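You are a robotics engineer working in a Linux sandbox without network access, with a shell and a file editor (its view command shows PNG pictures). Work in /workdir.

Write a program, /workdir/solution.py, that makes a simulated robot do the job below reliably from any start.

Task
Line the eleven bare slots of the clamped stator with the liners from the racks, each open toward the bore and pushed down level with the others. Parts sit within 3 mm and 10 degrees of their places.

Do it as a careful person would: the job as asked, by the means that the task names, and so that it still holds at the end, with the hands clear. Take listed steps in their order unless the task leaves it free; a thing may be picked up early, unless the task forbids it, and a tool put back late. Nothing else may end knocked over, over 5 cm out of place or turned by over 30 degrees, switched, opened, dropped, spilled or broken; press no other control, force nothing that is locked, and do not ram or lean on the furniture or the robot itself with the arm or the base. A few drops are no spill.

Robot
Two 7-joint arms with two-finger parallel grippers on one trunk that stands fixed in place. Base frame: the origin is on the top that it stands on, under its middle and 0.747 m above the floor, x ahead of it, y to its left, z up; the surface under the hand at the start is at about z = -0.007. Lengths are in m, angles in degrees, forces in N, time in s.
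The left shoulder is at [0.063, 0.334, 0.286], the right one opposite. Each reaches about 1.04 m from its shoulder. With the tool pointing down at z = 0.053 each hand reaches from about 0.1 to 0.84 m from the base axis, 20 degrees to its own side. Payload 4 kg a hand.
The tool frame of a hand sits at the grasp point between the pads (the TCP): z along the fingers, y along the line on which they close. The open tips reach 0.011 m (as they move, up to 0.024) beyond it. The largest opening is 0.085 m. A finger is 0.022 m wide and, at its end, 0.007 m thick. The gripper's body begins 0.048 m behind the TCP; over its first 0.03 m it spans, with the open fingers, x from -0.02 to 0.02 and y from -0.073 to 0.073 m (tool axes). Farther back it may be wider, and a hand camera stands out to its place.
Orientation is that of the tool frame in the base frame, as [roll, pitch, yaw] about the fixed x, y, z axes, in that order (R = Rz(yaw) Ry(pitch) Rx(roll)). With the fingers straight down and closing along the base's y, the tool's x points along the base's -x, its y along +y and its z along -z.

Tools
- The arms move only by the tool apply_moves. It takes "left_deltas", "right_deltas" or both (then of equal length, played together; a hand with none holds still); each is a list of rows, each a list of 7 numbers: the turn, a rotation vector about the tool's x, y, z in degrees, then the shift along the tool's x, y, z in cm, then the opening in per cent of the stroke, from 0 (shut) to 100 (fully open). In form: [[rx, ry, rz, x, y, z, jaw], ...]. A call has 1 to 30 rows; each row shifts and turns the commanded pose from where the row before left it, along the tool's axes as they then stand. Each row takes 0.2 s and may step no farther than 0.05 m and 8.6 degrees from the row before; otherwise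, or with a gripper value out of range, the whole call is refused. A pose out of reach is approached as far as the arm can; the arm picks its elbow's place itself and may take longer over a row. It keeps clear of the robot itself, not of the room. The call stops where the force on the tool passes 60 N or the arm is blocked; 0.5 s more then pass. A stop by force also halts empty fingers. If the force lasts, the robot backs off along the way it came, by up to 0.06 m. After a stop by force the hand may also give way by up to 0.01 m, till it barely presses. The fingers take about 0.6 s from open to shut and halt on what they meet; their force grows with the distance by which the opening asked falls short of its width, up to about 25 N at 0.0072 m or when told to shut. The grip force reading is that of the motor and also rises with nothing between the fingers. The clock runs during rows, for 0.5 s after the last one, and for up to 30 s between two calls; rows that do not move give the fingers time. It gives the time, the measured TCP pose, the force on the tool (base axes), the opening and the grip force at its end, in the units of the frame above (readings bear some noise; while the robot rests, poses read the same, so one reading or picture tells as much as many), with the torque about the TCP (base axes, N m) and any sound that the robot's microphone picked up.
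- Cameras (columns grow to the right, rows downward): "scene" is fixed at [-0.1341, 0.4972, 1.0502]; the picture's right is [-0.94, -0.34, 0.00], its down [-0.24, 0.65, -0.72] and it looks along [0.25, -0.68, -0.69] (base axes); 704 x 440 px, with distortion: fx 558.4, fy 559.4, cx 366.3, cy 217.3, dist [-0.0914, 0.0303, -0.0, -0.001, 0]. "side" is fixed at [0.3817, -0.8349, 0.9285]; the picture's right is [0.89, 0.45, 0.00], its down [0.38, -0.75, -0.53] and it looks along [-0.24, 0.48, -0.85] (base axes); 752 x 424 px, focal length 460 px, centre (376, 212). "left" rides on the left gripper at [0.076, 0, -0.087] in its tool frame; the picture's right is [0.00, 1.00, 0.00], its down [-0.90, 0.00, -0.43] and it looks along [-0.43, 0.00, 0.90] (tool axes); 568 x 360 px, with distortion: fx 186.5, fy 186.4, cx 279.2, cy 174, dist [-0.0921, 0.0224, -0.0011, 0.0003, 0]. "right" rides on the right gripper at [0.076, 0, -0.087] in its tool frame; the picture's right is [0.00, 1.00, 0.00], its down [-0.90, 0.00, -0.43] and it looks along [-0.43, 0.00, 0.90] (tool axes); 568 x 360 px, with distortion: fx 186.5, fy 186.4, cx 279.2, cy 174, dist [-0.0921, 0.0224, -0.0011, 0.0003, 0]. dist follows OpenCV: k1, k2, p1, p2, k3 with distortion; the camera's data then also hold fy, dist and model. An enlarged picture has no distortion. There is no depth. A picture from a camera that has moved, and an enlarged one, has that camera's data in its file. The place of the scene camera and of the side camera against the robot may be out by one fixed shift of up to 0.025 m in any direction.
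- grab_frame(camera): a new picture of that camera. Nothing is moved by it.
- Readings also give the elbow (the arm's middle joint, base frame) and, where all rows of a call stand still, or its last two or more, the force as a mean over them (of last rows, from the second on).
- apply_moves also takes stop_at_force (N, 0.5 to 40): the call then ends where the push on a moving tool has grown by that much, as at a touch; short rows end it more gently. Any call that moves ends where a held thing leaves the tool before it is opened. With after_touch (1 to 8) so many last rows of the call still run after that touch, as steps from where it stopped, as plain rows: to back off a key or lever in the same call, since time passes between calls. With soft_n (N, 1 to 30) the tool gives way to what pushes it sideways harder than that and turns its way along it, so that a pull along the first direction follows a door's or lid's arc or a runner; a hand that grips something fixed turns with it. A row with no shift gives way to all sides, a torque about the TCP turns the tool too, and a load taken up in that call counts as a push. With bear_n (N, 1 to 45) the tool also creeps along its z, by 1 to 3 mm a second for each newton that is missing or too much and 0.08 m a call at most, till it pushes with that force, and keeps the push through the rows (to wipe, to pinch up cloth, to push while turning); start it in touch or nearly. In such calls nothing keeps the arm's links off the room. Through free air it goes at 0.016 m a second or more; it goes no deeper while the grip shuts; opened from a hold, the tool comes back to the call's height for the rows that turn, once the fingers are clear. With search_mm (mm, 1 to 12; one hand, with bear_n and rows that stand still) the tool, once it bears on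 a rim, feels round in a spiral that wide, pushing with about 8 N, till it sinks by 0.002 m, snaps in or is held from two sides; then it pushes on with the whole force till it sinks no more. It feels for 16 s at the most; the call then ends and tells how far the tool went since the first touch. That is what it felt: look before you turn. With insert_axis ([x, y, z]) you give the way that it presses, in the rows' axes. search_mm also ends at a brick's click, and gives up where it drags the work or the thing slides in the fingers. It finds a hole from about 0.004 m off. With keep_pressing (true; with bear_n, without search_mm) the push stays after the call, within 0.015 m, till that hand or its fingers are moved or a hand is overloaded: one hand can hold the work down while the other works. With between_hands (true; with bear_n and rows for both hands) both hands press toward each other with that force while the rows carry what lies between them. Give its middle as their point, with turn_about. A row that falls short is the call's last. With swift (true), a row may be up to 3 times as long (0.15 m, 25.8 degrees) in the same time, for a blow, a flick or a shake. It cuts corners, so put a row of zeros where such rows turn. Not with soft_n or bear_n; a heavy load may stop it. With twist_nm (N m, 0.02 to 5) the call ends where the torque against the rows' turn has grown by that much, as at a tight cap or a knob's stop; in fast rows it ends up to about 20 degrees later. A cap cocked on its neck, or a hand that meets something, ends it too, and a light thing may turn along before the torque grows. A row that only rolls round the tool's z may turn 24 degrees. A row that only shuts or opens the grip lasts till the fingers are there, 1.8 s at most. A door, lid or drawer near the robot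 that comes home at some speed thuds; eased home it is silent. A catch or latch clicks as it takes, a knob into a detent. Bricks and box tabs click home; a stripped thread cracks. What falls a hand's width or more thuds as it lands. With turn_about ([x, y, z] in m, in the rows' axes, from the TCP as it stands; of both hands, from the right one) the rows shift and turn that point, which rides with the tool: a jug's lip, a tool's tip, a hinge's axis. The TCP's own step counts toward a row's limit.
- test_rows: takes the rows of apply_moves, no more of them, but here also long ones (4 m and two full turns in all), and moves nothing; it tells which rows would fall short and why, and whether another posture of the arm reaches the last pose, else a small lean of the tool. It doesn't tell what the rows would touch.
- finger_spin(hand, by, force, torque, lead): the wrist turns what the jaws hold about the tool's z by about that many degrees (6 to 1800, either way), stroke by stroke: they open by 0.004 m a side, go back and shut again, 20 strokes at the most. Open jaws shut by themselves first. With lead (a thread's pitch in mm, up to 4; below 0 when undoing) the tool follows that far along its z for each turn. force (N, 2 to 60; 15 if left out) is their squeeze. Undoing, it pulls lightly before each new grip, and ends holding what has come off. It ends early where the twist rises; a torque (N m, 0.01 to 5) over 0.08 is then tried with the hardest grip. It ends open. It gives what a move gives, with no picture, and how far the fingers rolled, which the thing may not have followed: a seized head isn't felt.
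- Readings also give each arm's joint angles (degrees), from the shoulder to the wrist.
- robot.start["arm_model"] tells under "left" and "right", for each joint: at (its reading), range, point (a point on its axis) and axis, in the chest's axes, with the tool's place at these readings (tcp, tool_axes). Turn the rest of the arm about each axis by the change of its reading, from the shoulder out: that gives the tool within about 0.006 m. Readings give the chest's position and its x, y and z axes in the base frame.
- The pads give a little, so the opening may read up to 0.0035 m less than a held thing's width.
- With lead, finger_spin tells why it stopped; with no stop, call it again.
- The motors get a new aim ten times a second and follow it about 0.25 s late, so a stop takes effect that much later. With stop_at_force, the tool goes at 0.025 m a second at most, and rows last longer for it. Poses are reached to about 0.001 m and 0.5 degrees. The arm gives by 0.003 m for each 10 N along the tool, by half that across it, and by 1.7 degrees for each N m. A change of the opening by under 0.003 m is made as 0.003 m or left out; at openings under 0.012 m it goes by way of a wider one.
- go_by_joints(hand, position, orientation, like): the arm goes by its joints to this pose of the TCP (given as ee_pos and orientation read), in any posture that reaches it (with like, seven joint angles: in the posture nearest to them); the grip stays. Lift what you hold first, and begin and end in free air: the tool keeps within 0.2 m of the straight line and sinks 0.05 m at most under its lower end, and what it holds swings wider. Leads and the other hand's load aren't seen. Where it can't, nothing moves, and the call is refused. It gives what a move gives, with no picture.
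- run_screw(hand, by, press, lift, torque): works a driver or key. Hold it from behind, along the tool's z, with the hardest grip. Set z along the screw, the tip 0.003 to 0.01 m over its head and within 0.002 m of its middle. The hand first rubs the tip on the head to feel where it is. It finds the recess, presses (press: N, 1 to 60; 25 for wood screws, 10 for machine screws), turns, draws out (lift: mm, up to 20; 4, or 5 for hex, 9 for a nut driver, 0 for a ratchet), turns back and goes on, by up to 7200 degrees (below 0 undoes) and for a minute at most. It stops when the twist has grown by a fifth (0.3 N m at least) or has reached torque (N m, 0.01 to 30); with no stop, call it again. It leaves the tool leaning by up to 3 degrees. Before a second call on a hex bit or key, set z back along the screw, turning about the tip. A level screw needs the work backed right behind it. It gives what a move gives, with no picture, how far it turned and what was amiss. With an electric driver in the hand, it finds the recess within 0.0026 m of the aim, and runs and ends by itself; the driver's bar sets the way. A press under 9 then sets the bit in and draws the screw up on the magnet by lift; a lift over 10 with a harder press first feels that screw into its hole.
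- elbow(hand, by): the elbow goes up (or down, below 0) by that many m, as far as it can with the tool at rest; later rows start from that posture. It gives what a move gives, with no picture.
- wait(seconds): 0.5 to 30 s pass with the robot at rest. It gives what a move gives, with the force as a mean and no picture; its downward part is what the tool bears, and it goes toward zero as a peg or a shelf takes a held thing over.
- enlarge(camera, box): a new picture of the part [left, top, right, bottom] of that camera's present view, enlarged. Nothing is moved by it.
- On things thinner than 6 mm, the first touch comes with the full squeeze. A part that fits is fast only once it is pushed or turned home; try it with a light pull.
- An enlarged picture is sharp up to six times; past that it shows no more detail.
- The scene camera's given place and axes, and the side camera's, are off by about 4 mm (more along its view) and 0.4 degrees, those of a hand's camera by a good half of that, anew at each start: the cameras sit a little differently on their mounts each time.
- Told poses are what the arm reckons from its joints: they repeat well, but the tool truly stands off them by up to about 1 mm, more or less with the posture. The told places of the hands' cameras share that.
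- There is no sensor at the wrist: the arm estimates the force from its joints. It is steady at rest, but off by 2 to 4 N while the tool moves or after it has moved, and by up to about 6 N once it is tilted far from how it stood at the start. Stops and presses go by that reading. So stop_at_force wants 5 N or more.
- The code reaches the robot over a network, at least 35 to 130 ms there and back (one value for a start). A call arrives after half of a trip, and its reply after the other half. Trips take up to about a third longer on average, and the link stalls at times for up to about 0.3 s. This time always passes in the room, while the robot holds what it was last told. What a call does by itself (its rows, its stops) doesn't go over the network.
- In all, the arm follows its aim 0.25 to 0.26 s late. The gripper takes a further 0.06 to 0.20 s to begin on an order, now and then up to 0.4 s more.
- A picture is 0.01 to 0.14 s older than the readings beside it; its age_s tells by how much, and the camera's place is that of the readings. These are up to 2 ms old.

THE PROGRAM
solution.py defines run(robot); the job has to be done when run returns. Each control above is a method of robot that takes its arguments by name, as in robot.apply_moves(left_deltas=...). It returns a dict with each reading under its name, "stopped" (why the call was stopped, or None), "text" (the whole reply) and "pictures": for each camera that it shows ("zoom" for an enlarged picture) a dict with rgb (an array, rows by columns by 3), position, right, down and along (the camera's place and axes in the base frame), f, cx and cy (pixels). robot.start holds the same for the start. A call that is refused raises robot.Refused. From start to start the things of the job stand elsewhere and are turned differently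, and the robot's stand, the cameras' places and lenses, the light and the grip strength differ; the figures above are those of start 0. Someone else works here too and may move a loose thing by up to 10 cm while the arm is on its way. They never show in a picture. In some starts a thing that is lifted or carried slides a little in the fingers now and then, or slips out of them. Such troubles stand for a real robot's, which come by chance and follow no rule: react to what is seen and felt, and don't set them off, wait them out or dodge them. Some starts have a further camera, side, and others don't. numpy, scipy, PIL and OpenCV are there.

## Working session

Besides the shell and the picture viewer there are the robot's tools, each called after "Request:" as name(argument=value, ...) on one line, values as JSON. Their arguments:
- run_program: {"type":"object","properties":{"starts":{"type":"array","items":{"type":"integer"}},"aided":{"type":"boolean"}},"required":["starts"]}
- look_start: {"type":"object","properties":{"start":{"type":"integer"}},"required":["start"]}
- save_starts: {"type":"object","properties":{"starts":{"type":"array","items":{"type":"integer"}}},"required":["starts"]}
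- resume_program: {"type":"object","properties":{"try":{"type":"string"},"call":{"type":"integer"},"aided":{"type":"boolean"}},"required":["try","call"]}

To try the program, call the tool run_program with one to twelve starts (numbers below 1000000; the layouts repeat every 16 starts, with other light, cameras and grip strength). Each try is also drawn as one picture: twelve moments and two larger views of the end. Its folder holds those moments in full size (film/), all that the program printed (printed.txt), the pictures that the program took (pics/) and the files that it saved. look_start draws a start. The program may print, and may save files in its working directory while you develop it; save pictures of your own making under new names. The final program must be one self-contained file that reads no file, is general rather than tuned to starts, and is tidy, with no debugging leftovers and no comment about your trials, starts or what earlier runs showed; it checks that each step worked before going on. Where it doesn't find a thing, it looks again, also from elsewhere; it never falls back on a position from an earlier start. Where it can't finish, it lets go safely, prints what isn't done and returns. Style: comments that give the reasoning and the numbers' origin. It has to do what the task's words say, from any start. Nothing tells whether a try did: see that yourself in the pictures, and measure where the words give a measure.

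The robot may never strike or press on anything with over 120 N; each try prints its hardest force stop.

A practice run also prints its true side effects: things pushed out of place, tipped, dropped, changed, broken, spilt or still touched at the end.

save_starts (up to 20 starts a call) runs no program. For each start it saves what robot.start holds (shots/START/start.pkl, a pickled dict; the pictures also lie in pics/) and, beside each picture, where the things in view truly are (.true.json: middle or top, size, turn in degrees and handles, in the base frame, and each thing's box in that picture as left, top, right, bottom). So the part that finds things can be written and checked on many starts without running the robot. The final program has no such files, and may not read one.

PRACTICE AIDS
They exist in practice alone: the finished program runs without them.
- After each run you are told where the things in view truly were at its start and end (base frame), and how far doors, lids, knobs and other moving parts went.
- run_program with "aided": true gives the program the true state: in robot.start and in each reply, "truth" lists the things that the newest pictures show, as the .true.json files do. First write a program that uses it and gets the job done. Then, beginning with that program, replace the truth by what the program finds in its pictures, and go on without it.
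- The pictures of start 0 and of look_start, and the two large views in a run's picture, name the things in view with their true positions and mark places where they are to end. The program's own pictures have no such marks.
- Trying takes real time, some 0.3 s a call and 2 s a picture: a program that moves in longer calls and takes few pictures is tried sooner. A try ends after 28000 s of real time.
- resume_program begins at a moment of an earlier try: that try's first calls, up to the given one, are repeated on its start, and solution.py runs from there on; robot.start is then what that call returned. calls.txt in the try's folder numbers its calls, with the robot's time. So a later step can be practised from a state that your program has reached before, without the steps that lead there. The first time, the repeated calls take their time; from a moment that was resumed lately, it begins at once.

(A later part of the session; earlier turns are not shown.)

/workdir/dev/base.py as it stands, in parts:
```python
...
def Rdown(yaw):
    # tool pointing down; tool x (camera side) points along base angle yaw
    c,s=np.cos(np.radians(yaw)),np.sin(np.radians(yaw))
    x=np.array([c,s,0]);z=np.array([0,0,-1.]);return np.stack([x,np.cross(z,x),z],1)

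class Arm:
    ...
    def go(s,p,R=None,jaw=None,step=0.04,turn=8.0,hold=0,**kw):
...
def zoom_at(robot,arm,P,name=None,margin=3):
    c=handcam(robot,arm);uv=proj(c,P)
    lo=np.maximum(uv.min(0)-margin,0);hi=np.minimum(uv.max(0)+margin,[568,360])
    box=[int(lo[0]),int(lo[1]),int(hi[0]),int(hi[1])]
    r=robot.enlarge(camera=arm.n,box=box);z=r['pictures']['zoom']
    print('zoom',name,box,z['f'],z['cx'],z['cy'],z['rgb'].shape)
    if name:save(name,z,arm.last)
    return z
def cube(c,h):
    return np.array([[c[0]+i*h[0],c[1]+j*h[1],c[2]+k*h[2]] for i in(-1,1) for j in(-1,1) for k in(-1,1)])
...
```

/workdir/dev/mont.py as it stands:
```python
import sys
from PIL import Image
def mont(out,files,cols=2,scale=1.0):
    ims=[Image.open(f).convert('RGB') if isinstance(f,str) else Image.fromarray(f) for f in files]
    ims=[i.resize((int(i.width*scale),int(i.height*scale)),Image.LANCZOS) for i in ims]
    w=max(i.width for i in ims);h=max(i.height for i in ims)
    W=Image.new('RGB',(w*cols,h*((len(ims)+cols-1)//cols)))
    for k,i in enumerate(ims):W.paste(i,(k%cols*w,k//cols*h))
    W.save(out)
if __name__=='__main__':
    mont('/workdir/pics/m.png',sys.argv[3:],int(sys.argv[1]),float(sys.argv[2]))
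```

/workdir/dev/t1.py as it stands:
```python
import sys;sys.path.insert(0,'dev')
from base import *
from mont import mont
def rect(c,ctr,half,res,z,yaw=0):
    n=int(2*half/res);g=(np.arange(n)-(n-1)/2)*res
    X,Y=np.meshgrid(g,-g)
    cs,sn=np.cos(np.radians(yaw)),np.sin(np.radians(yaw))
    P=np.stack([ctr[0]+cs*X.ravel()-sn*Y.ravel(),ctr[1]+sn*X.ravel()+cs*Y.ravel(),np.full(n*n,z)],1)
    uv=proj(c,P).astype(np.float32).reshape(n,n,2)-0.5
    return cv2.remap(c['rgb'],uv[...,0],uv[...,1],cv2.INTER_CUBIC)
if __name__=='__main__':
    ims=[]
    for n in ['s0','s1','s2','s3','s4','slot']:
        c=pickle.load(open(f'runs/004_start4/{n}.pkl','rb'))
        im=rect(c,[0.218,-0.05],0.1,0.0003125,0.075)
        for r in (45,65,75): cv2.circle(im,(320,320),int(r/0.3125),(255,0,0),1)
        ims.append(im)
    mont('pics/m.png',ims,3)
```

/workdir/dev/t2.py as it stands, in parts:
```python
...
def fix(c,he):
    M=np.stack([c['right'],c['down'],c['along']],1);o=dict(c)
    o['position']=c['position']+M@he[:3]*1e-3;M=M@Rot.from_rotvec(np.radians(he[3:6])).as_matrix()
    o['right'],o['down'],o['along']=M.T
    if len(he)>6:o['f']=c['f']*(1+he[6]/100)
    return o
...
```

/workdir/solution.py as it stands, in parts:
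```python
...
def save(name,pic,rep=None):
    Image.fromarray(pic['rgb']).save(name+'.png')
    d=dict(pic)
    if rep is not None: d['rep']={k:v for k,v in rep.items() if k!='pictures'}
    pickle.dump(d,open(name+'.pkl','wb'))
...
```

View /workdir/pics/m.png

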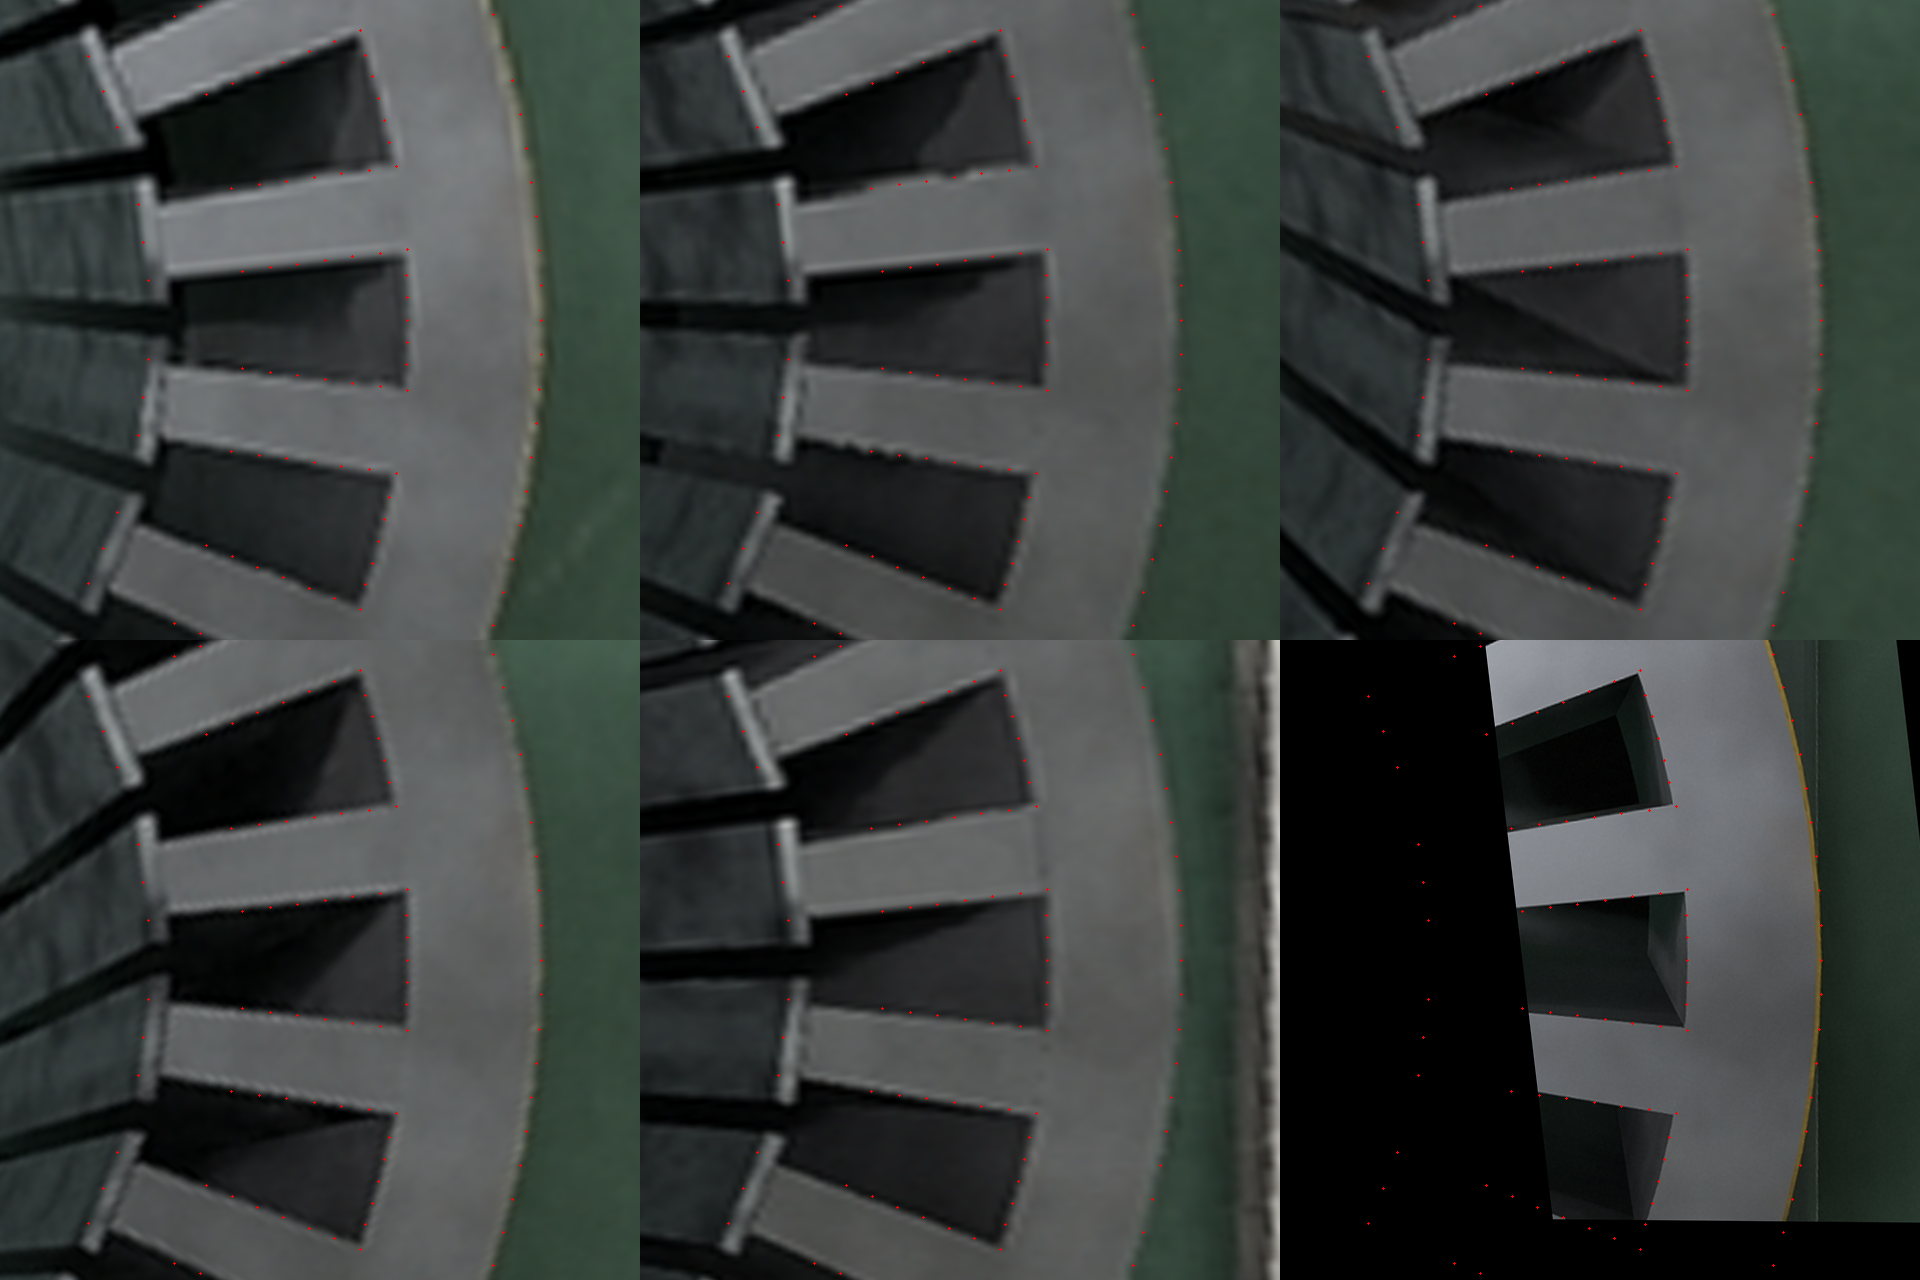

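```bash
cd /workdir && cat > dev/t3.py <<'EOF'
from t2 import *
x=np.load('dev/x4.npy')
ims=[]
def grid(im,half):
    n=im.shape[0];s=n/2/half
    for k in range(-int(half),int(half)+1):
        for j in range(-int(half),int(half)+1):
            cv2.circle(im,(int(n/2+k*s),int(n/2+j*s)),2 if k%5==0 and j%5==0 else 0,(255,0,0) if k and j else (0,255,255),-1)
    return im
for f,ctr in [('runs/003_start4/rackzz',[0.2528,0.2197]),('runs/003_start4/rackzz',[0.2568,0.2514]),('runs/004_start4/prez',[0.2445,0.156]),('runs/004_start4/at',[0.2445,0.156]),('runs/004_start4/shut',[0.2486,0.1877])]:
    c=pickle.load(open(f+'.pkl','rb'))
    ims.append(grid(rect(fix(c,x[8:]),ctr,0.013,0.026/650,0.081,-7.3),13))
c=pickle.load(open('runs/003_start4/rackz.pkl','rb'))
ims.append(grid(rect(fix(c,x[8:]),[0.255,0.235],0.11,0.22/650,0.027,-7.3),11))
mont('pics/m.png',ims,3)
EOF
python3 dev/t3.py
```

```text
(no output)
```

View /workdir/pics/m.png

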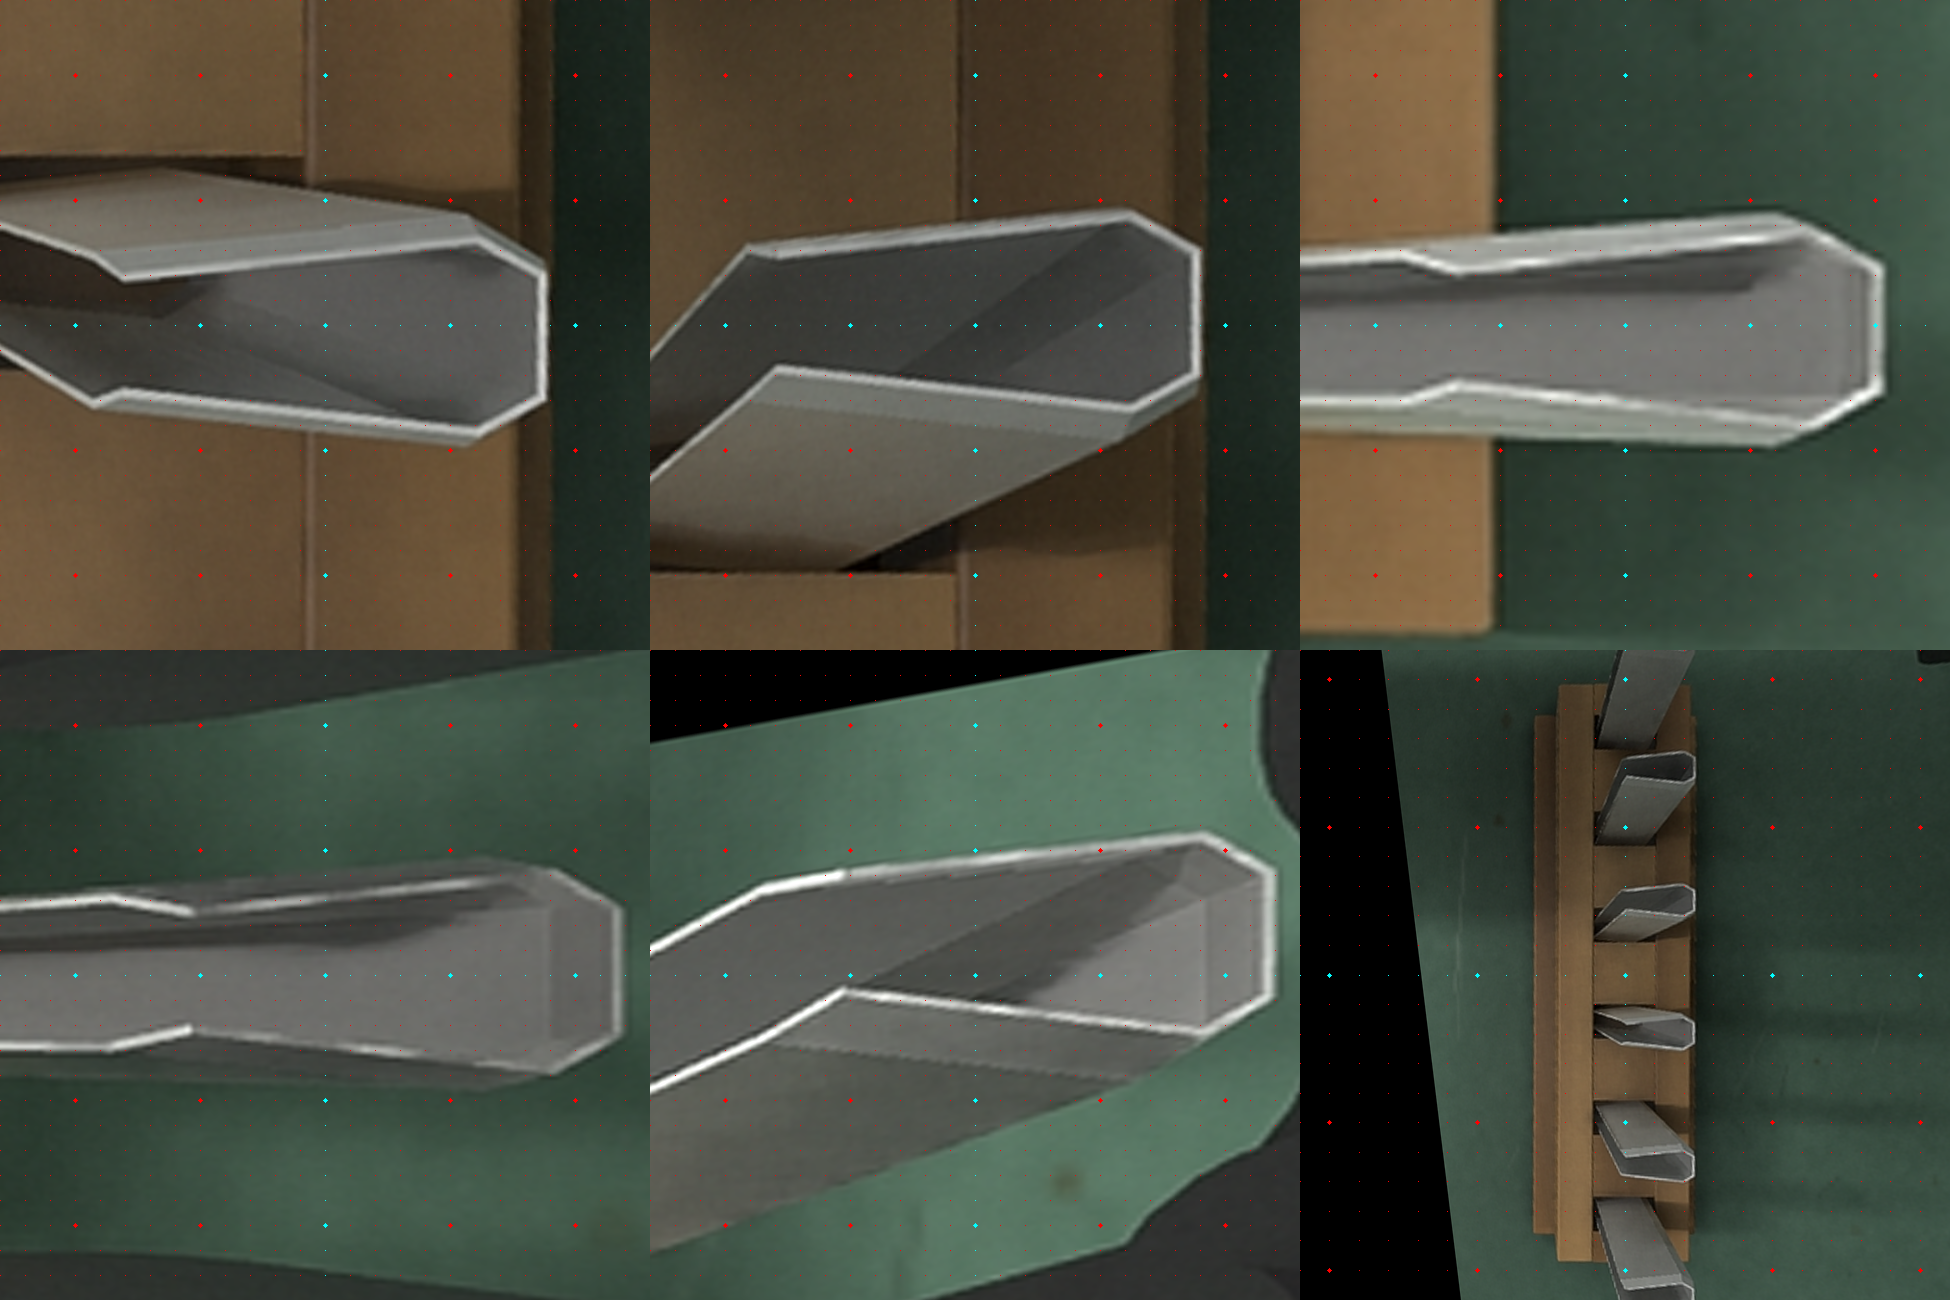

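```bash
cd /workdir && cat dev/base.py > solution.py; cat >> solution.py <<'EOF'
def run(robot):
    L=Arm(robot,'left')
    S=np.array([0.21524,-0.06144,0.077]);A=-6.81
    def tr(tag):
        r=robot.grab_frame(camera='side')
        print('   ',tag,[(t['centre'],t['yaw'],t['tilt'],t['foot_top_z']) for t in r['truth'] if 'slot' in t['name'] and np.hypot(*(np.array(t['centre'][:2])-S[:2]))<0.12])
    L.go([0.30,0.1,0.25],Rdown(180))
    for P,k in [(np.array([0.2445,0.156,0.081]),0),(np.array([0.2486,0.1877,0.081]),1)]:
        R=Rdown(172.7)
        L.go(P+[0,0,0.08],R,jaw=30)
        L.go(P+[0,0,0.0],R,jaw=30,hold=3,step=0.02)
        L.go(P+[0,0,0.0],R,jaw=0,hold=3,step=0.01)
        r=L.go(P+[0,0,0.1],R,step=0.02)
        a=np.radians(A+15*k);u=np.array([np.cos(a),np.sin(a),0]);Q=S+0.0574*u;R=Rdown(180+A+15*k)
        L.go(Q+[0,0,0.1],R)
        L.go(Q+[0,0,0.079],R,hold=4,step=0.01)
        zoom_at(robot,L,cube(L.p+[0,0,-0.04],[0.015,0.02,0.045]),f'hover{k}')
        for z in (0.073,0.068,0.06,0.048,0.034):
            r=L.go(Q+[0,0,z],R,hold=2,step=0.002,stop_at_force=12)
            if r['stopped']:print(r['text']);break
        tr('in')
        L.go(L.p,R,jaw=25,hold=4);tr('released')
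        L.go(Q+[0,0,0.07],R)
        zoom_at(robot,L,cube(Q+[0,0,0.015],[0.015,0.02,0.02]),f'rel{k}')
        L.go(Q+[0,0,0.07],R,jaw=0,hold=3)
        for z in (0.055,0.045,0.035,0.02):
            r=L.go(Q+[0,0,z],R,step=0.002,stop_at_force=15)
            if r['stopped']:print(r['text']);break
        tr('pushed')
        L.go(Q+[0,0,0.05],R,hold=2);tr('after')
        zoom_at(robot,L,cube(Q+[0,0,0.0],[0.015,0.02,0.01]),f'done{k}')
        L.go(Q+[0,0,0.1],R)
EOF
```

```text
(no output)
```

Request:
run_program(starts=[4], aided=true)

```text
start 4: the program ran to its end; ended at 74 s after 55 calls; force stops 0; side effects: none; picture: runs/005_start4/film.png
truly, at the start (base frame, m): short slot liner middle [0.265, 0.315, 0.043], turned -97.0 degrees; short slot liner middle [0.261, 0.283, 0.043], turned -97.0 degrees; short slot liner middle [0.257, 0.251, 0.043], turned -97.0 degrees; short slot liner middle [0.253, 0.22, 0.043], turned -97.0 degrees; short slot liner middle [0.249, 0.188, 0.043], turned -97.0 degrees; short slot liner middle [0.244, 0.156, 0.043], turned -97.0 degrees; short slot liner middle [0.251, -0.264, 0.043], turned -120.0 degrees; short slot liner middle [0.235, -0.292, 0.043], turned -120.0 degrees; short slot liner middle [0.219, -0.319, 0.043], turned -120.0 degrees; short slot liner middle [0.203, -0.347, 0.043], turned -120.0 degrees; short slot liner middle [0.187, -0.374, 0.043], turned -120.0 degrees; lining leaflet middle [0.477, -0.215, 0.13], turned -96.0 degrees; short liner rack middle [0.219, -0.319, 0.012], turned -120.0 degrees; long liner rack middle [0.255, 0.235, 0.012], turned -97.0 degrees
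truly, at the end (base frame, m): short slot liner middle [0.265, 0.315, 0.043], turned -97.0 degrees; short slot liner middle [0.261, 0.283, 0.043], turned -97.0 degrees; short slot liner middle [0.257, 0.251, 0.043], turned -97.0 degrees; short slot liner middle [0.253, 0.22, 0.043], turned -97.0 degrees; short slot liner middle [0.273, -0.053, 0.047], turned -81.0 degrees; short slot liner middle [0.273, -0.068, 0.047], turned -97.0 degrees; short slot liner middle [0.251, -0.264, 0.043], turned -120.0 degrees; short slot liner middle [0.235, -0.292, 0.043], turned -120.0 degrees; short slot liner middle [0.219, -0.319, 0.043], turned -120.0 degrees; short slot liner middle [0.203, -0.347, 0.043], turned -120.0 degrees; short slot liner middle [0.187, -0.374, 0.043], turned -120.0 degrees; lining leaflet middle [0.477, -0.215, 0.13], turned -96.0 degrees; short liner rack middle [0.219, -0.319, 0.012], turned -120.0 degrees; long liner rack middle [0.255, 0.235, 0.012], turned -97.0 degrees
e q [43.9, 30.5, -24.7, 101.4, 15.5, 51.7, 96.5]
left t 65.8 go [ 0.2721 -0.0533  0.132 ] err mm [-0.5  0.6 -1. ] rot [-0.2   0.1  -0.01] F [1.5, -0.3, 2.2] w 0.0 32.1 stop None q [44.4, 31.9, -24.2, 102.3, 16.4, 49.5, 95.7]
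left t 67.6 go [ 0.2721 -0.0533  0.122 ] err mm [-0.2  0.8 -1.2] rot [-0.2   0.1  -0.01] F [0.9, -0.5, 2.2] w 0.0 32.1 stop None q [44.6, 32.9, -23.8, 103.0, 17.1, 47.9, 95.2]
left t 69.1 go [ 0.2721 -0.0533  0.112 ] err mm [-1.2  0.6 -1.1] rot [-0.2   0.1  -0.01] F [1.4, -0.2, 1.4] w 0.0 32.2 stop None q [45.0, 33.8, -23.4, 103.7, 17.7, 46.4, 94.6]
left t 71.2 go [ 0.2721 -0.0533  0.097 ] err mm [-0.2  0.1 11.5] rot [-0.1   0.1  -0.01] F [1.0, -0.3, 4.0] w 0.0 29.4 stop stopped in row 8 (left hand): the force on the tool changed by as much as was asked; the commanded pose now lies on the row's line, as far along as the tool got q [44.9, 34.1, -23.4, 103.8, 18.0, 46.0, 94.4]
time: 71.2
left_ee_pos: [0.2719, -0.0532, 0.1085]
left_orientation: [179.9, -0.1, -171.8]
left_wrist_force: [1.0, -0.3, 4.0]
left_ft_torque: [-0.04, -0.03, 0.18]
left_grip_width: 0.0
left_gripper_force: 29.4
left_joint angles: [44.9, 34.1, -23.4, 103.8, 18.0, 46.0, 94.4]
left_elbow: [0.2301, 0.1691, 0.6357]
right_ee_pos: [0.4719, -0.2697, 0.2944]
right_orientation: [-180.0, 0.0, 179.9]
right_wrist_force: [0.2, 0.0, 0.2]
right_ft_torque: [-0.07, 0.05, 0.02]
right_grip_width: 0.0852
right_gripper_force: 0.1
right_joint angles: [-26.6, 22.9, -50.3, 89.1, 17.9, 76.5, 154.2]
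right_elbow: [0.1989, -0.4081, 0.675]
left joints allow a turn about the tool's z of: [120.0, -330.0]
chest position: [0.0001, 0.0001, 0.2859]
chest axes: [[1.0, 0.0, 0.0], [0.0, 1.0, 0.0], [0.0, 0.0, 1.0]]
stopped in row 8 (left hand): the force on the tool changed by as much as was asked; the commanded pose now lies on the row's line, as far along as the tool got
    pushed [([0.273, -0.053, 0.047], -81.0, 0, [0.009, 0.085]), ([0.273, -0.068, 0.047], -97.0, 0, [0.009, 0.085])]
left t 72.4 go [ 0.2721 -0.0533  0.127 ] err mm [-0.4  0.4 -0.2] rot [-0.2   0.1  -0.01] F [0.9, -1.3, 0.9] w 0.0 31.8 stop None q [44.2, 32.4, -24.4, 102.6, 17.0, 48.8, 95.2]
    after [([0.273, -0.053, 0.047], -81.0, 0, [0.009, 0.085]), ([0.273, -0.068, 0.047], -97.0, 0, [0.009, 0.085])]
zoom done1 [247, 159, 308, 213] 1226.5 295.1 98.7 (357, 568, 3)
left t 73.6 go [ 0.2721 -0.0533  0.177 ] err mm [-0.9  1.1 -0.2] rot [-0.1   0.1  -0.01] F [1.4, -0.9, 1.2] w 0.0 32.5 stop None q [42.5, 28.1, -26.7, 98.9, 14.6, 56.6, 97.2]
```

```bash
cd /workdir/runs/005_start4; grep -E '^(left t|   )' printed.txt | sed 's/ q \[.*//; s/rot \[[^]]*\]//' | cut -c1-170 | head -44; python3 ../../dev/mont.py 3 1.1 hover0.png rel0.png done0.png hover1.png rel1.png done1.png
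```

```text
left t 1.5 go [0.3  0.1  0.25] err mm [-0.7 -0.1  0.1]  F [1.0, -1.1, 0.8] w 0.0852 0.1 stop None
left t 2.8 go [0.2445 0.156  0.161 ] err mm [-0.1  0.4  0. ]  F [0.1, -0.6, 1.0] w 0.0256 0.1 stop None
left t 4.8 go [0.2445 0.156  0.081 ] err mm [-0.9  0.1  0.7]  F [0.9, -0.7, 1.8] w 0.0256 0.2 stop None
left t 6.5 go [0.2445 0.156  0.081 ] err mm [-0.4 -0.1  0.3]  F [1.0, -0.9, 1.5] w 0.0092 39.9 stop None
left t 8.1 go [0.2445 0.156  0.181 ] err mm [-1.1 -0.4  0.5]  F [0.2, -0.1, 0.9] w 0.0092 40.2 stop None
left t 10.6 go [ 0.2722 -0.0682  0.177 ] err mm [-0.3  0.7  0.2]  F [-0.1, 0.3, 1.2] w 0.0092 40.3 stop None
left t 13.3 go [ 0.2722 -0.0682  0.156 ] err mm [0.5 0.5 0.1]  F [-0.5, -1.1, 1.8] w 0.0092 39.5 stop None
left t 15.2 go [ 0.2722 -0.0682  0.15  ] err mm [-0.   0.6 -0.4]  F [-1.0, -0.7, 1.7] w 0.0092 39.8 stop None
left t 16.7 go [ 0.2722 -0.0682  0.145 ] err mm [ 0.1  0.5 -0.3]  F [-0.7, -0.7, 1.0] w 0.0092 40.1 stop None
left t 18.7 go [ 0.2722 -0.0682  0.137 ] err mm [-0.   0.1 -0.3]  F [0.0, -0.7, 0.8] w 0.0092 39.6 stop None
left t 21.0 go [ 0.2722 -0.0682  0.125 ] err mm [-0.5 -0.1  0. ]  F [0.8, -0.5, 0.4] w 0.0092 40.3 stop None
left t 23.4 go [ 0.2722 -0.0682  0.111 ] err mm [-0.  -0.2  0.2]  F [0.1, -0.9, 0.6] w 0.0092 40.1 stop None
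    in [([0.273, -0.069, 0.073], -97.0, 0, [0.035, 0.111])]
left t 25.2 go [ 0.2722 -0.0682  0.111 ] err mm [-0.  -0.2  0.2]  F [0.1, -1.0, 0.6] w 0.0208 0.2 stop None
    released [([0.273, -0.068, 0.047], -97.0, 0, [0.009, 0.085])]
left t 26.0 go [ 0.2722 -0.0682  0.147 ] err mm [-0.4  0.6  0.3]  F [0.1, -0.8, -0.2] w 0.0208 0.0 stop None
left t 27.7 go [ 0.2722 -0.0682  0.147 ] err mm [-0.4  0.4 -0.2]  F [0.1, -0.7, -0.2] w 0.0 32.0 stop None
left t 29.9 go [ 0.2722 -0.0682  0.132 ] err mm [-0.3 -0.1 -0.5]  F [-0.8, 0.2, 1.1] w 0.0 32.5 stop None
left t 31.6 go [ 0.2722 -0.0682  0.122 ] err mm [-0.4  0.4 -1.1]  F [0.0, 0.2, 1.0] w 0.0 31.7 stop None
left t 33.2 go [ 0.2722 -0.0682  0.112 ] err mm [-0.2  0.3 -0.4]  F [0.7, 0.4, 0.7] w 0.0 31.9 stop None
left t 35.4 go [ 0.2722 -0.0682  0.097 ] err mm [ 0.5 -0.4 11.4]  F [1.4, -0.2, 2.1] w 0.0 30.2 stop stopped in row 8 (left hand): the force on the tool changed by as muc
    pushed [([0.273, -0.068, 0.047], -96.0, 0, [0.009, 0.085])]
left t 36.6 go [ 0.2722 -0.0682  0.127 ] err mm [-0.4  0.8 -0.5]  F [1.3, -0.3, 0.1] w 0.0 32.3 stop None
    after [([0.273, -0.068, 0.047], -97.0, 0, [0.009, 0.085])]
left t 38.0 go [ 0.2722 -0.0682  0.177 ] err mm [-0.8 -0.1 -0.4]  F [0.5, 0.6, 1.1] w 0.0 31.8 stop None
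left t 39.9 go [0.2486 0.1877 0.161 ] err mm [-0.9  1.2 -0.3]  F [-0.1, -0.4, 0.7] w 0.026 0.0 stop None
left t 41.9 go [0.2486 0.1877 0.081 ] err mm [-0.7  0.8  0.1]  F [0.6, -0.3, 1.6] w 0.026 0.0 stop None
left t 43.6 go [0.2486 0.1877 0.081 ] err mm [-0.7  0.8  0.1]  F [0.6, -0.3, 1.7] w 0.0092 39.2 stop None
left t 45.2 go [0.2486 0.1877 0.181 ] err mm [-0.6  0.5  0.2]  F [-0.2, -0.5, -0.1] w 0.0092 39.8 stop None
left t 47.3 go [ 0.2721 -0.0533  0.177 ] err mm [-1.1  0.1 -0.7]  F [0.9, 0.0, 1.2] w 0.0092 40.7 stop None
left t 49.2 go [ 0.2721 -0.0533  0.156 ] err mm [-0.7  1.  -0.7]  F [0.5, 0.4, 1.6] w 0.0092 40.2 stop None
left t 51.1 go [ 0.2721 -0.0533  0.15  ] err mm [-0.6  0.4 -1.4]  F [0.9, -0.1, 1.5] w 0.0092 39.9 stop None
left t 52.7 go [ 0.2721 -0.0533  0.145 ] err mm [-0.5  0.4 -1.1]  F [1.3, -0.5, 1.4] w 0.0092 39.8 stop None
left t 54.6 go [ 0.2721 -0.0533  0.137 ] err mm [-0.5  0.3 -0.5]  F [0.9, -0.9, 0.7] w 0.0092 39.5 stop None
left t 57.0 go [ 0.2721 -0.0533  0.125 ] err mm [-0.5  0.8 -1.5]  F [0.6, -0.7, 1.2] w 0.0092 40.2 stop None
left t 59.3 go [ 0.2721 -0.0533  0.111 ] err mm [-0.7  0.8 -0.9]  F [1.4, -0.6, 1.7] w 0.0092 40.1 stop None
    in [([0.272, -0.053, 0.072], -82.0, 0, [0.034, 0.11]), ([0.273, -0.068, 0.047], -97.0, 0, [0.009, 0.085])]
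left t 61.1 go [ 0.2721 -0.0533  0.111 ] err mm [-0.5  0.6 -0.6]  F [1.2, 0.2, 1.8] w 0.0208 0.0 stop None
    released [([0.273, -0.053, 0.047], -80.0, 0, [0.009, 0.085]), ([0.273, -0.068, 0.047], -97.0, 0, [0.009, 0.085])]
left t 62.0 go [ 0.2721 -0.0533  0.147 ] err mm [-0.3  0.1  0.2]  F [1.9, -0.1, 1.4] w 0.0208 0.1 stop None
left t 63.7 go [ 0.2721 -0.0533  0.147 ] err mm [-0.6  1.1 -0.9]  F [1.6, -0.4, 1.4] w 0.0 31.5 stop None
left t 65.8 go [ 0.2721 -0.0533  0.132 ] err mm [-0.5  0.6 -1. ]  F [1.5, -0.3, 2.2] w 0.0 32.1 stop None
left t 67.6 go [ 0.2721 -0.0533  0.122 ] err mm [-0.2  0.8 -1.2]  F [0.9, -0.5, 2.2] w 0.0 32.1 stop None
left t 69.1 go [ 0.2721 -0.0533  0.112 ] err mm [-1.2  0.6 -1.1]  F [1.4, -0.2, 1.4] w 0.0 32.2 stop None
```

View /workdir/pics/m.png

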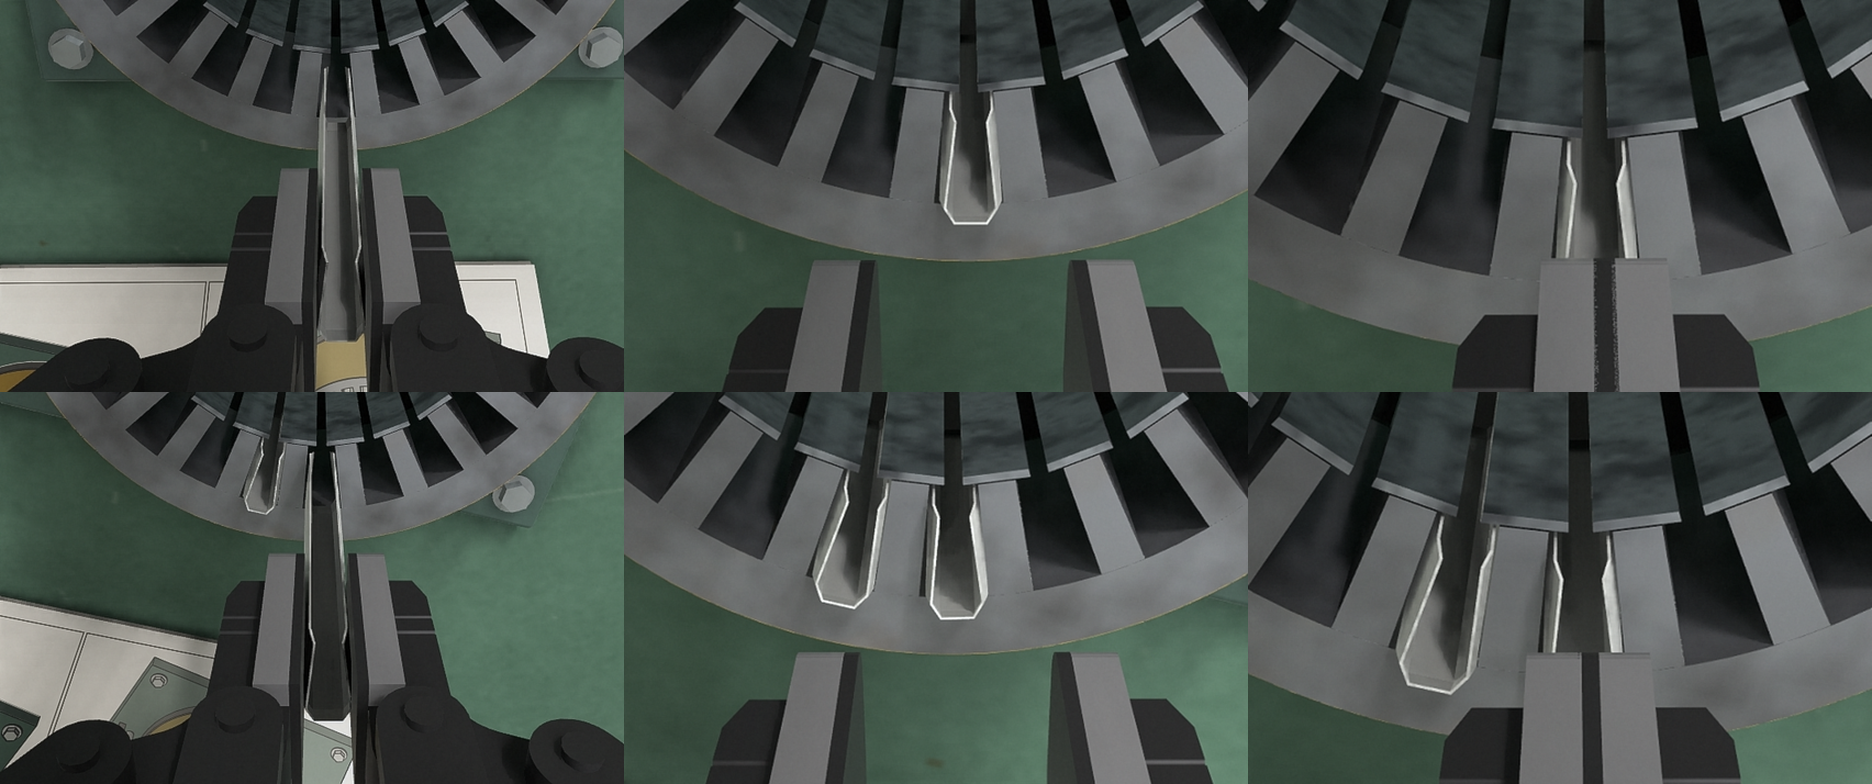

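```bash
cd /workdir && cat > dev/kin.py <<'EOF'
def rodrigues(a,t):
    K=np.array([[0,-a[2],a[1]],[a[2],0,-a[0]],[-a[1],a[0],0]]);return np.eye(3)+np.sin(t)*K+(1-np.cos(t))*K@K
class Kin:
    def __init__(s,start,name):
        m=start['arm_model'][name];C=np.array(start['chest axes']).T;o=np.array(start['chest position'])
        s.at=np.array(m['at']);s.range=np.array(m['range']);s.pt=np.array(m['point'])@C.T+o;s.ax=np.array(m['axis'])@C.T
        s.ax/=np.linalg.norm(s.ax,axis=1)[:,None]
        s.tcp=C@np.array(m['tcp'])+o;s.R=C@np.array(m['tool_axes']).T
    def fk(s,q):
        R=np.eye(3);t=np.zeros(3);P=[];A=[]
        for i in range(7):
            P.append(R@s.pt[i]+t);A.append(R@s.ax[i])
            R=R@rodrigues(s.ax[i],np.radians(q[i]-s.at[i]));t=P[-1]-R@s.pt[i]
        return R@s.tcp+t,R@s.R,np.array(P),np.array(A)
    def ik(s,p,R,q):
        q=np.array(q,float)
        for _ in range(50):
            p0,R0,P,A=s.fk(q);e=np.r_[p-p0,0.3*Rot.from_matrix(R@R0.T).as_rotvec()]
            if np.linalg.norm(e)<1e-5:break
            J=np.r_[np.cross(A,p0-P).T,0.3*A.T];d=J.T@np.linalg.solve(J@J.T+1e-5*np.eye(6),e);q+=np.degrees(d)*min(1,0.3/abs(d).max())
        return q
EOF
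cat dev/base.py dev/kin.py > dev/bk.py; cat > dev/t4.py <<'EOF'
from bk import *
import re
st=pickle.load(open('shots/4/start.pkl','rb'))
np.set_printoptions(precision=4,suppress=True,linewidth=150)
K={h:Kin(st,h) for h in('left','right')}
for h in K: print(*K[h].fk(np.zeros(7)),sep='\n')
for l in open('runs/004_start4/printed.txt'):
    m=re.match(r'(\w+) t .* go \[(.*?)\] err mm \[(.*?)\].* q \[(.*)\]',l)
    if m:
        p=np.array(m[2].split(),float)+np.array(m[3].split(),float)/1000;q=np.array(m[4].split(','),float)
        print((K[m[1]].fk(q)[0]-p)*1000)
EOF
python3 dev/t4.py
```

```text
[0.0604 0.3287 1.3306]
[[-1.     -0.0004  0.0001]
 [ 0.0004 -1.     -0.    ]
 [ 0.0001 -0.      1.    ]]
[[0.0603 0.3301 0.1576]
 [0.0602 0.3354 0.2859]
 [0.0603 0.3419 0.4963]
 [0.0603 0.3355 0.7067]
 [0.0603 0.3291 0.9151]
 [0.0603 0.3289 1.0211]
 [0.0604 0.3287 1.1885]]
[[ 0.      0.     -1.    ]
 [ 0.0004  1.      0.    ]
 [ 0.      0.      1.    ]
 [ 0.0005  1.     -0.    ]
 [ 0.0001 -0.      1.    ]
 [ 0.0005  1.     -0.    ]
 [ 0.0001 -0.      1.    ]]
[ 0.0598 -0.3286  1.3305]
[[-1.     -0.0004  0.    ]
 [ 0.0004 -1.     -0.0001]
 [ 0.     -0.0001  1.    ]]
[[ 0.0599 -0.3299  0.1576]
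 [ 0.0599 -0.3353  0.2859]
 [ 0.0599 -0.3417  0.4963]
 [ 0.0599 -0.3353  0.7067]
 [ 0.0599 -0.3289  0.9151]
 [ 0.0599 -0.3288  1.021 ]
 [ 0.0598 -0.3285  1.1884]]
[[ 0.      0.      1.    ]
 [ 0.0005  1.      0.    ]
 [ 0.0001 -0.     -1.    ]
 [ 0.0004  1.      0.    ]
 [ 0.0001  0.     -1.    ]
 [ 0.0005  1.     -0.    ]
 [-0.      0.0001 -1.    ]]
[0.2853 0.4258 0.1474]
[ 0.0542  0.4885 -0.0542]
[-0.4621  0.0464 -0.0889]
[ 0.0923  0.1022 -0.3249]
[-0.1917 -0.4916  0.0717]
[ 0.2311  0.6939 -0.5968]
[ 0.6786 -0.3992  0.1197]
[ 0.5515 -0.2049  0.1166]
[-0.1308 -0.0506 -0.0838]
[ 0.1149 -0.2102  0.1347]
[ 0.1149 -0.2102  0.1347]
[ 0.0719 -0.0039 -0.0912]
[ 0.1103  0.3985 -0.1076]
[ 0.003  -0.385   0.2197]
[-0.1986 -0.1355  0.2245]
[ 0.5684 -0.2198  0.0502]
[ 0.0997 -0.1972 -0.0256]
```

```bash
cd /workdir && cat dev/bk.py > solution.py; cat >> solution.py <<'EOF'
def run(robot):
    np.set_printoptions(precision=3,suppress=True,linewidth=150)
    truth={}
    for h,sg,y in (('left',1,0.22),('right',-1,-0.38)):
        A=Arm(robot,h);K=Kin(robot.start,h)
        A.go([A.p[0],A.p[1],0.42])
    for h,sg,y in (('left',1,0.22),('right',-1,-0.38)):
        A=Arm(robot,h);K=Kin(robot.start,h)
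        p=np.array([0.31,y,0.45]);R=Rdown(0)
        q=K.ik(p,R,[0,0,0,90,0,90,0])
        t=time.time()
        r=robot.go_by_joints(hand=h,position=p.tolist(),orientation=Rot.from_matrix(R).as_euler('xyz',degrees=True).tolist(),like=q.tolist())
        A.last=r
        print(h,r['time'],round(time.time()-t,1),'from',robot.start[h+'_joint angles'],'want',q,'got',r[h+'_joint angles'],r[h+'_ee_pos'],r['stopped'])
        r=robot.grab_frame(camera=h);save('raw_'+h,r['pictures'][h],A.last)
        for t in r['truth']:truth[(t['name'],tuple(t['centre']))]=t
        r=robot.enlarge(camera=h,box=[114,0,454,215]);save('z_'+h,r['pictures']['zoom'],A.last)
    pickle.dump(list(truth.values()),open('truth.pkl','wb'))
    print(' '*3000)
EOF
```

```text
(no output)
```

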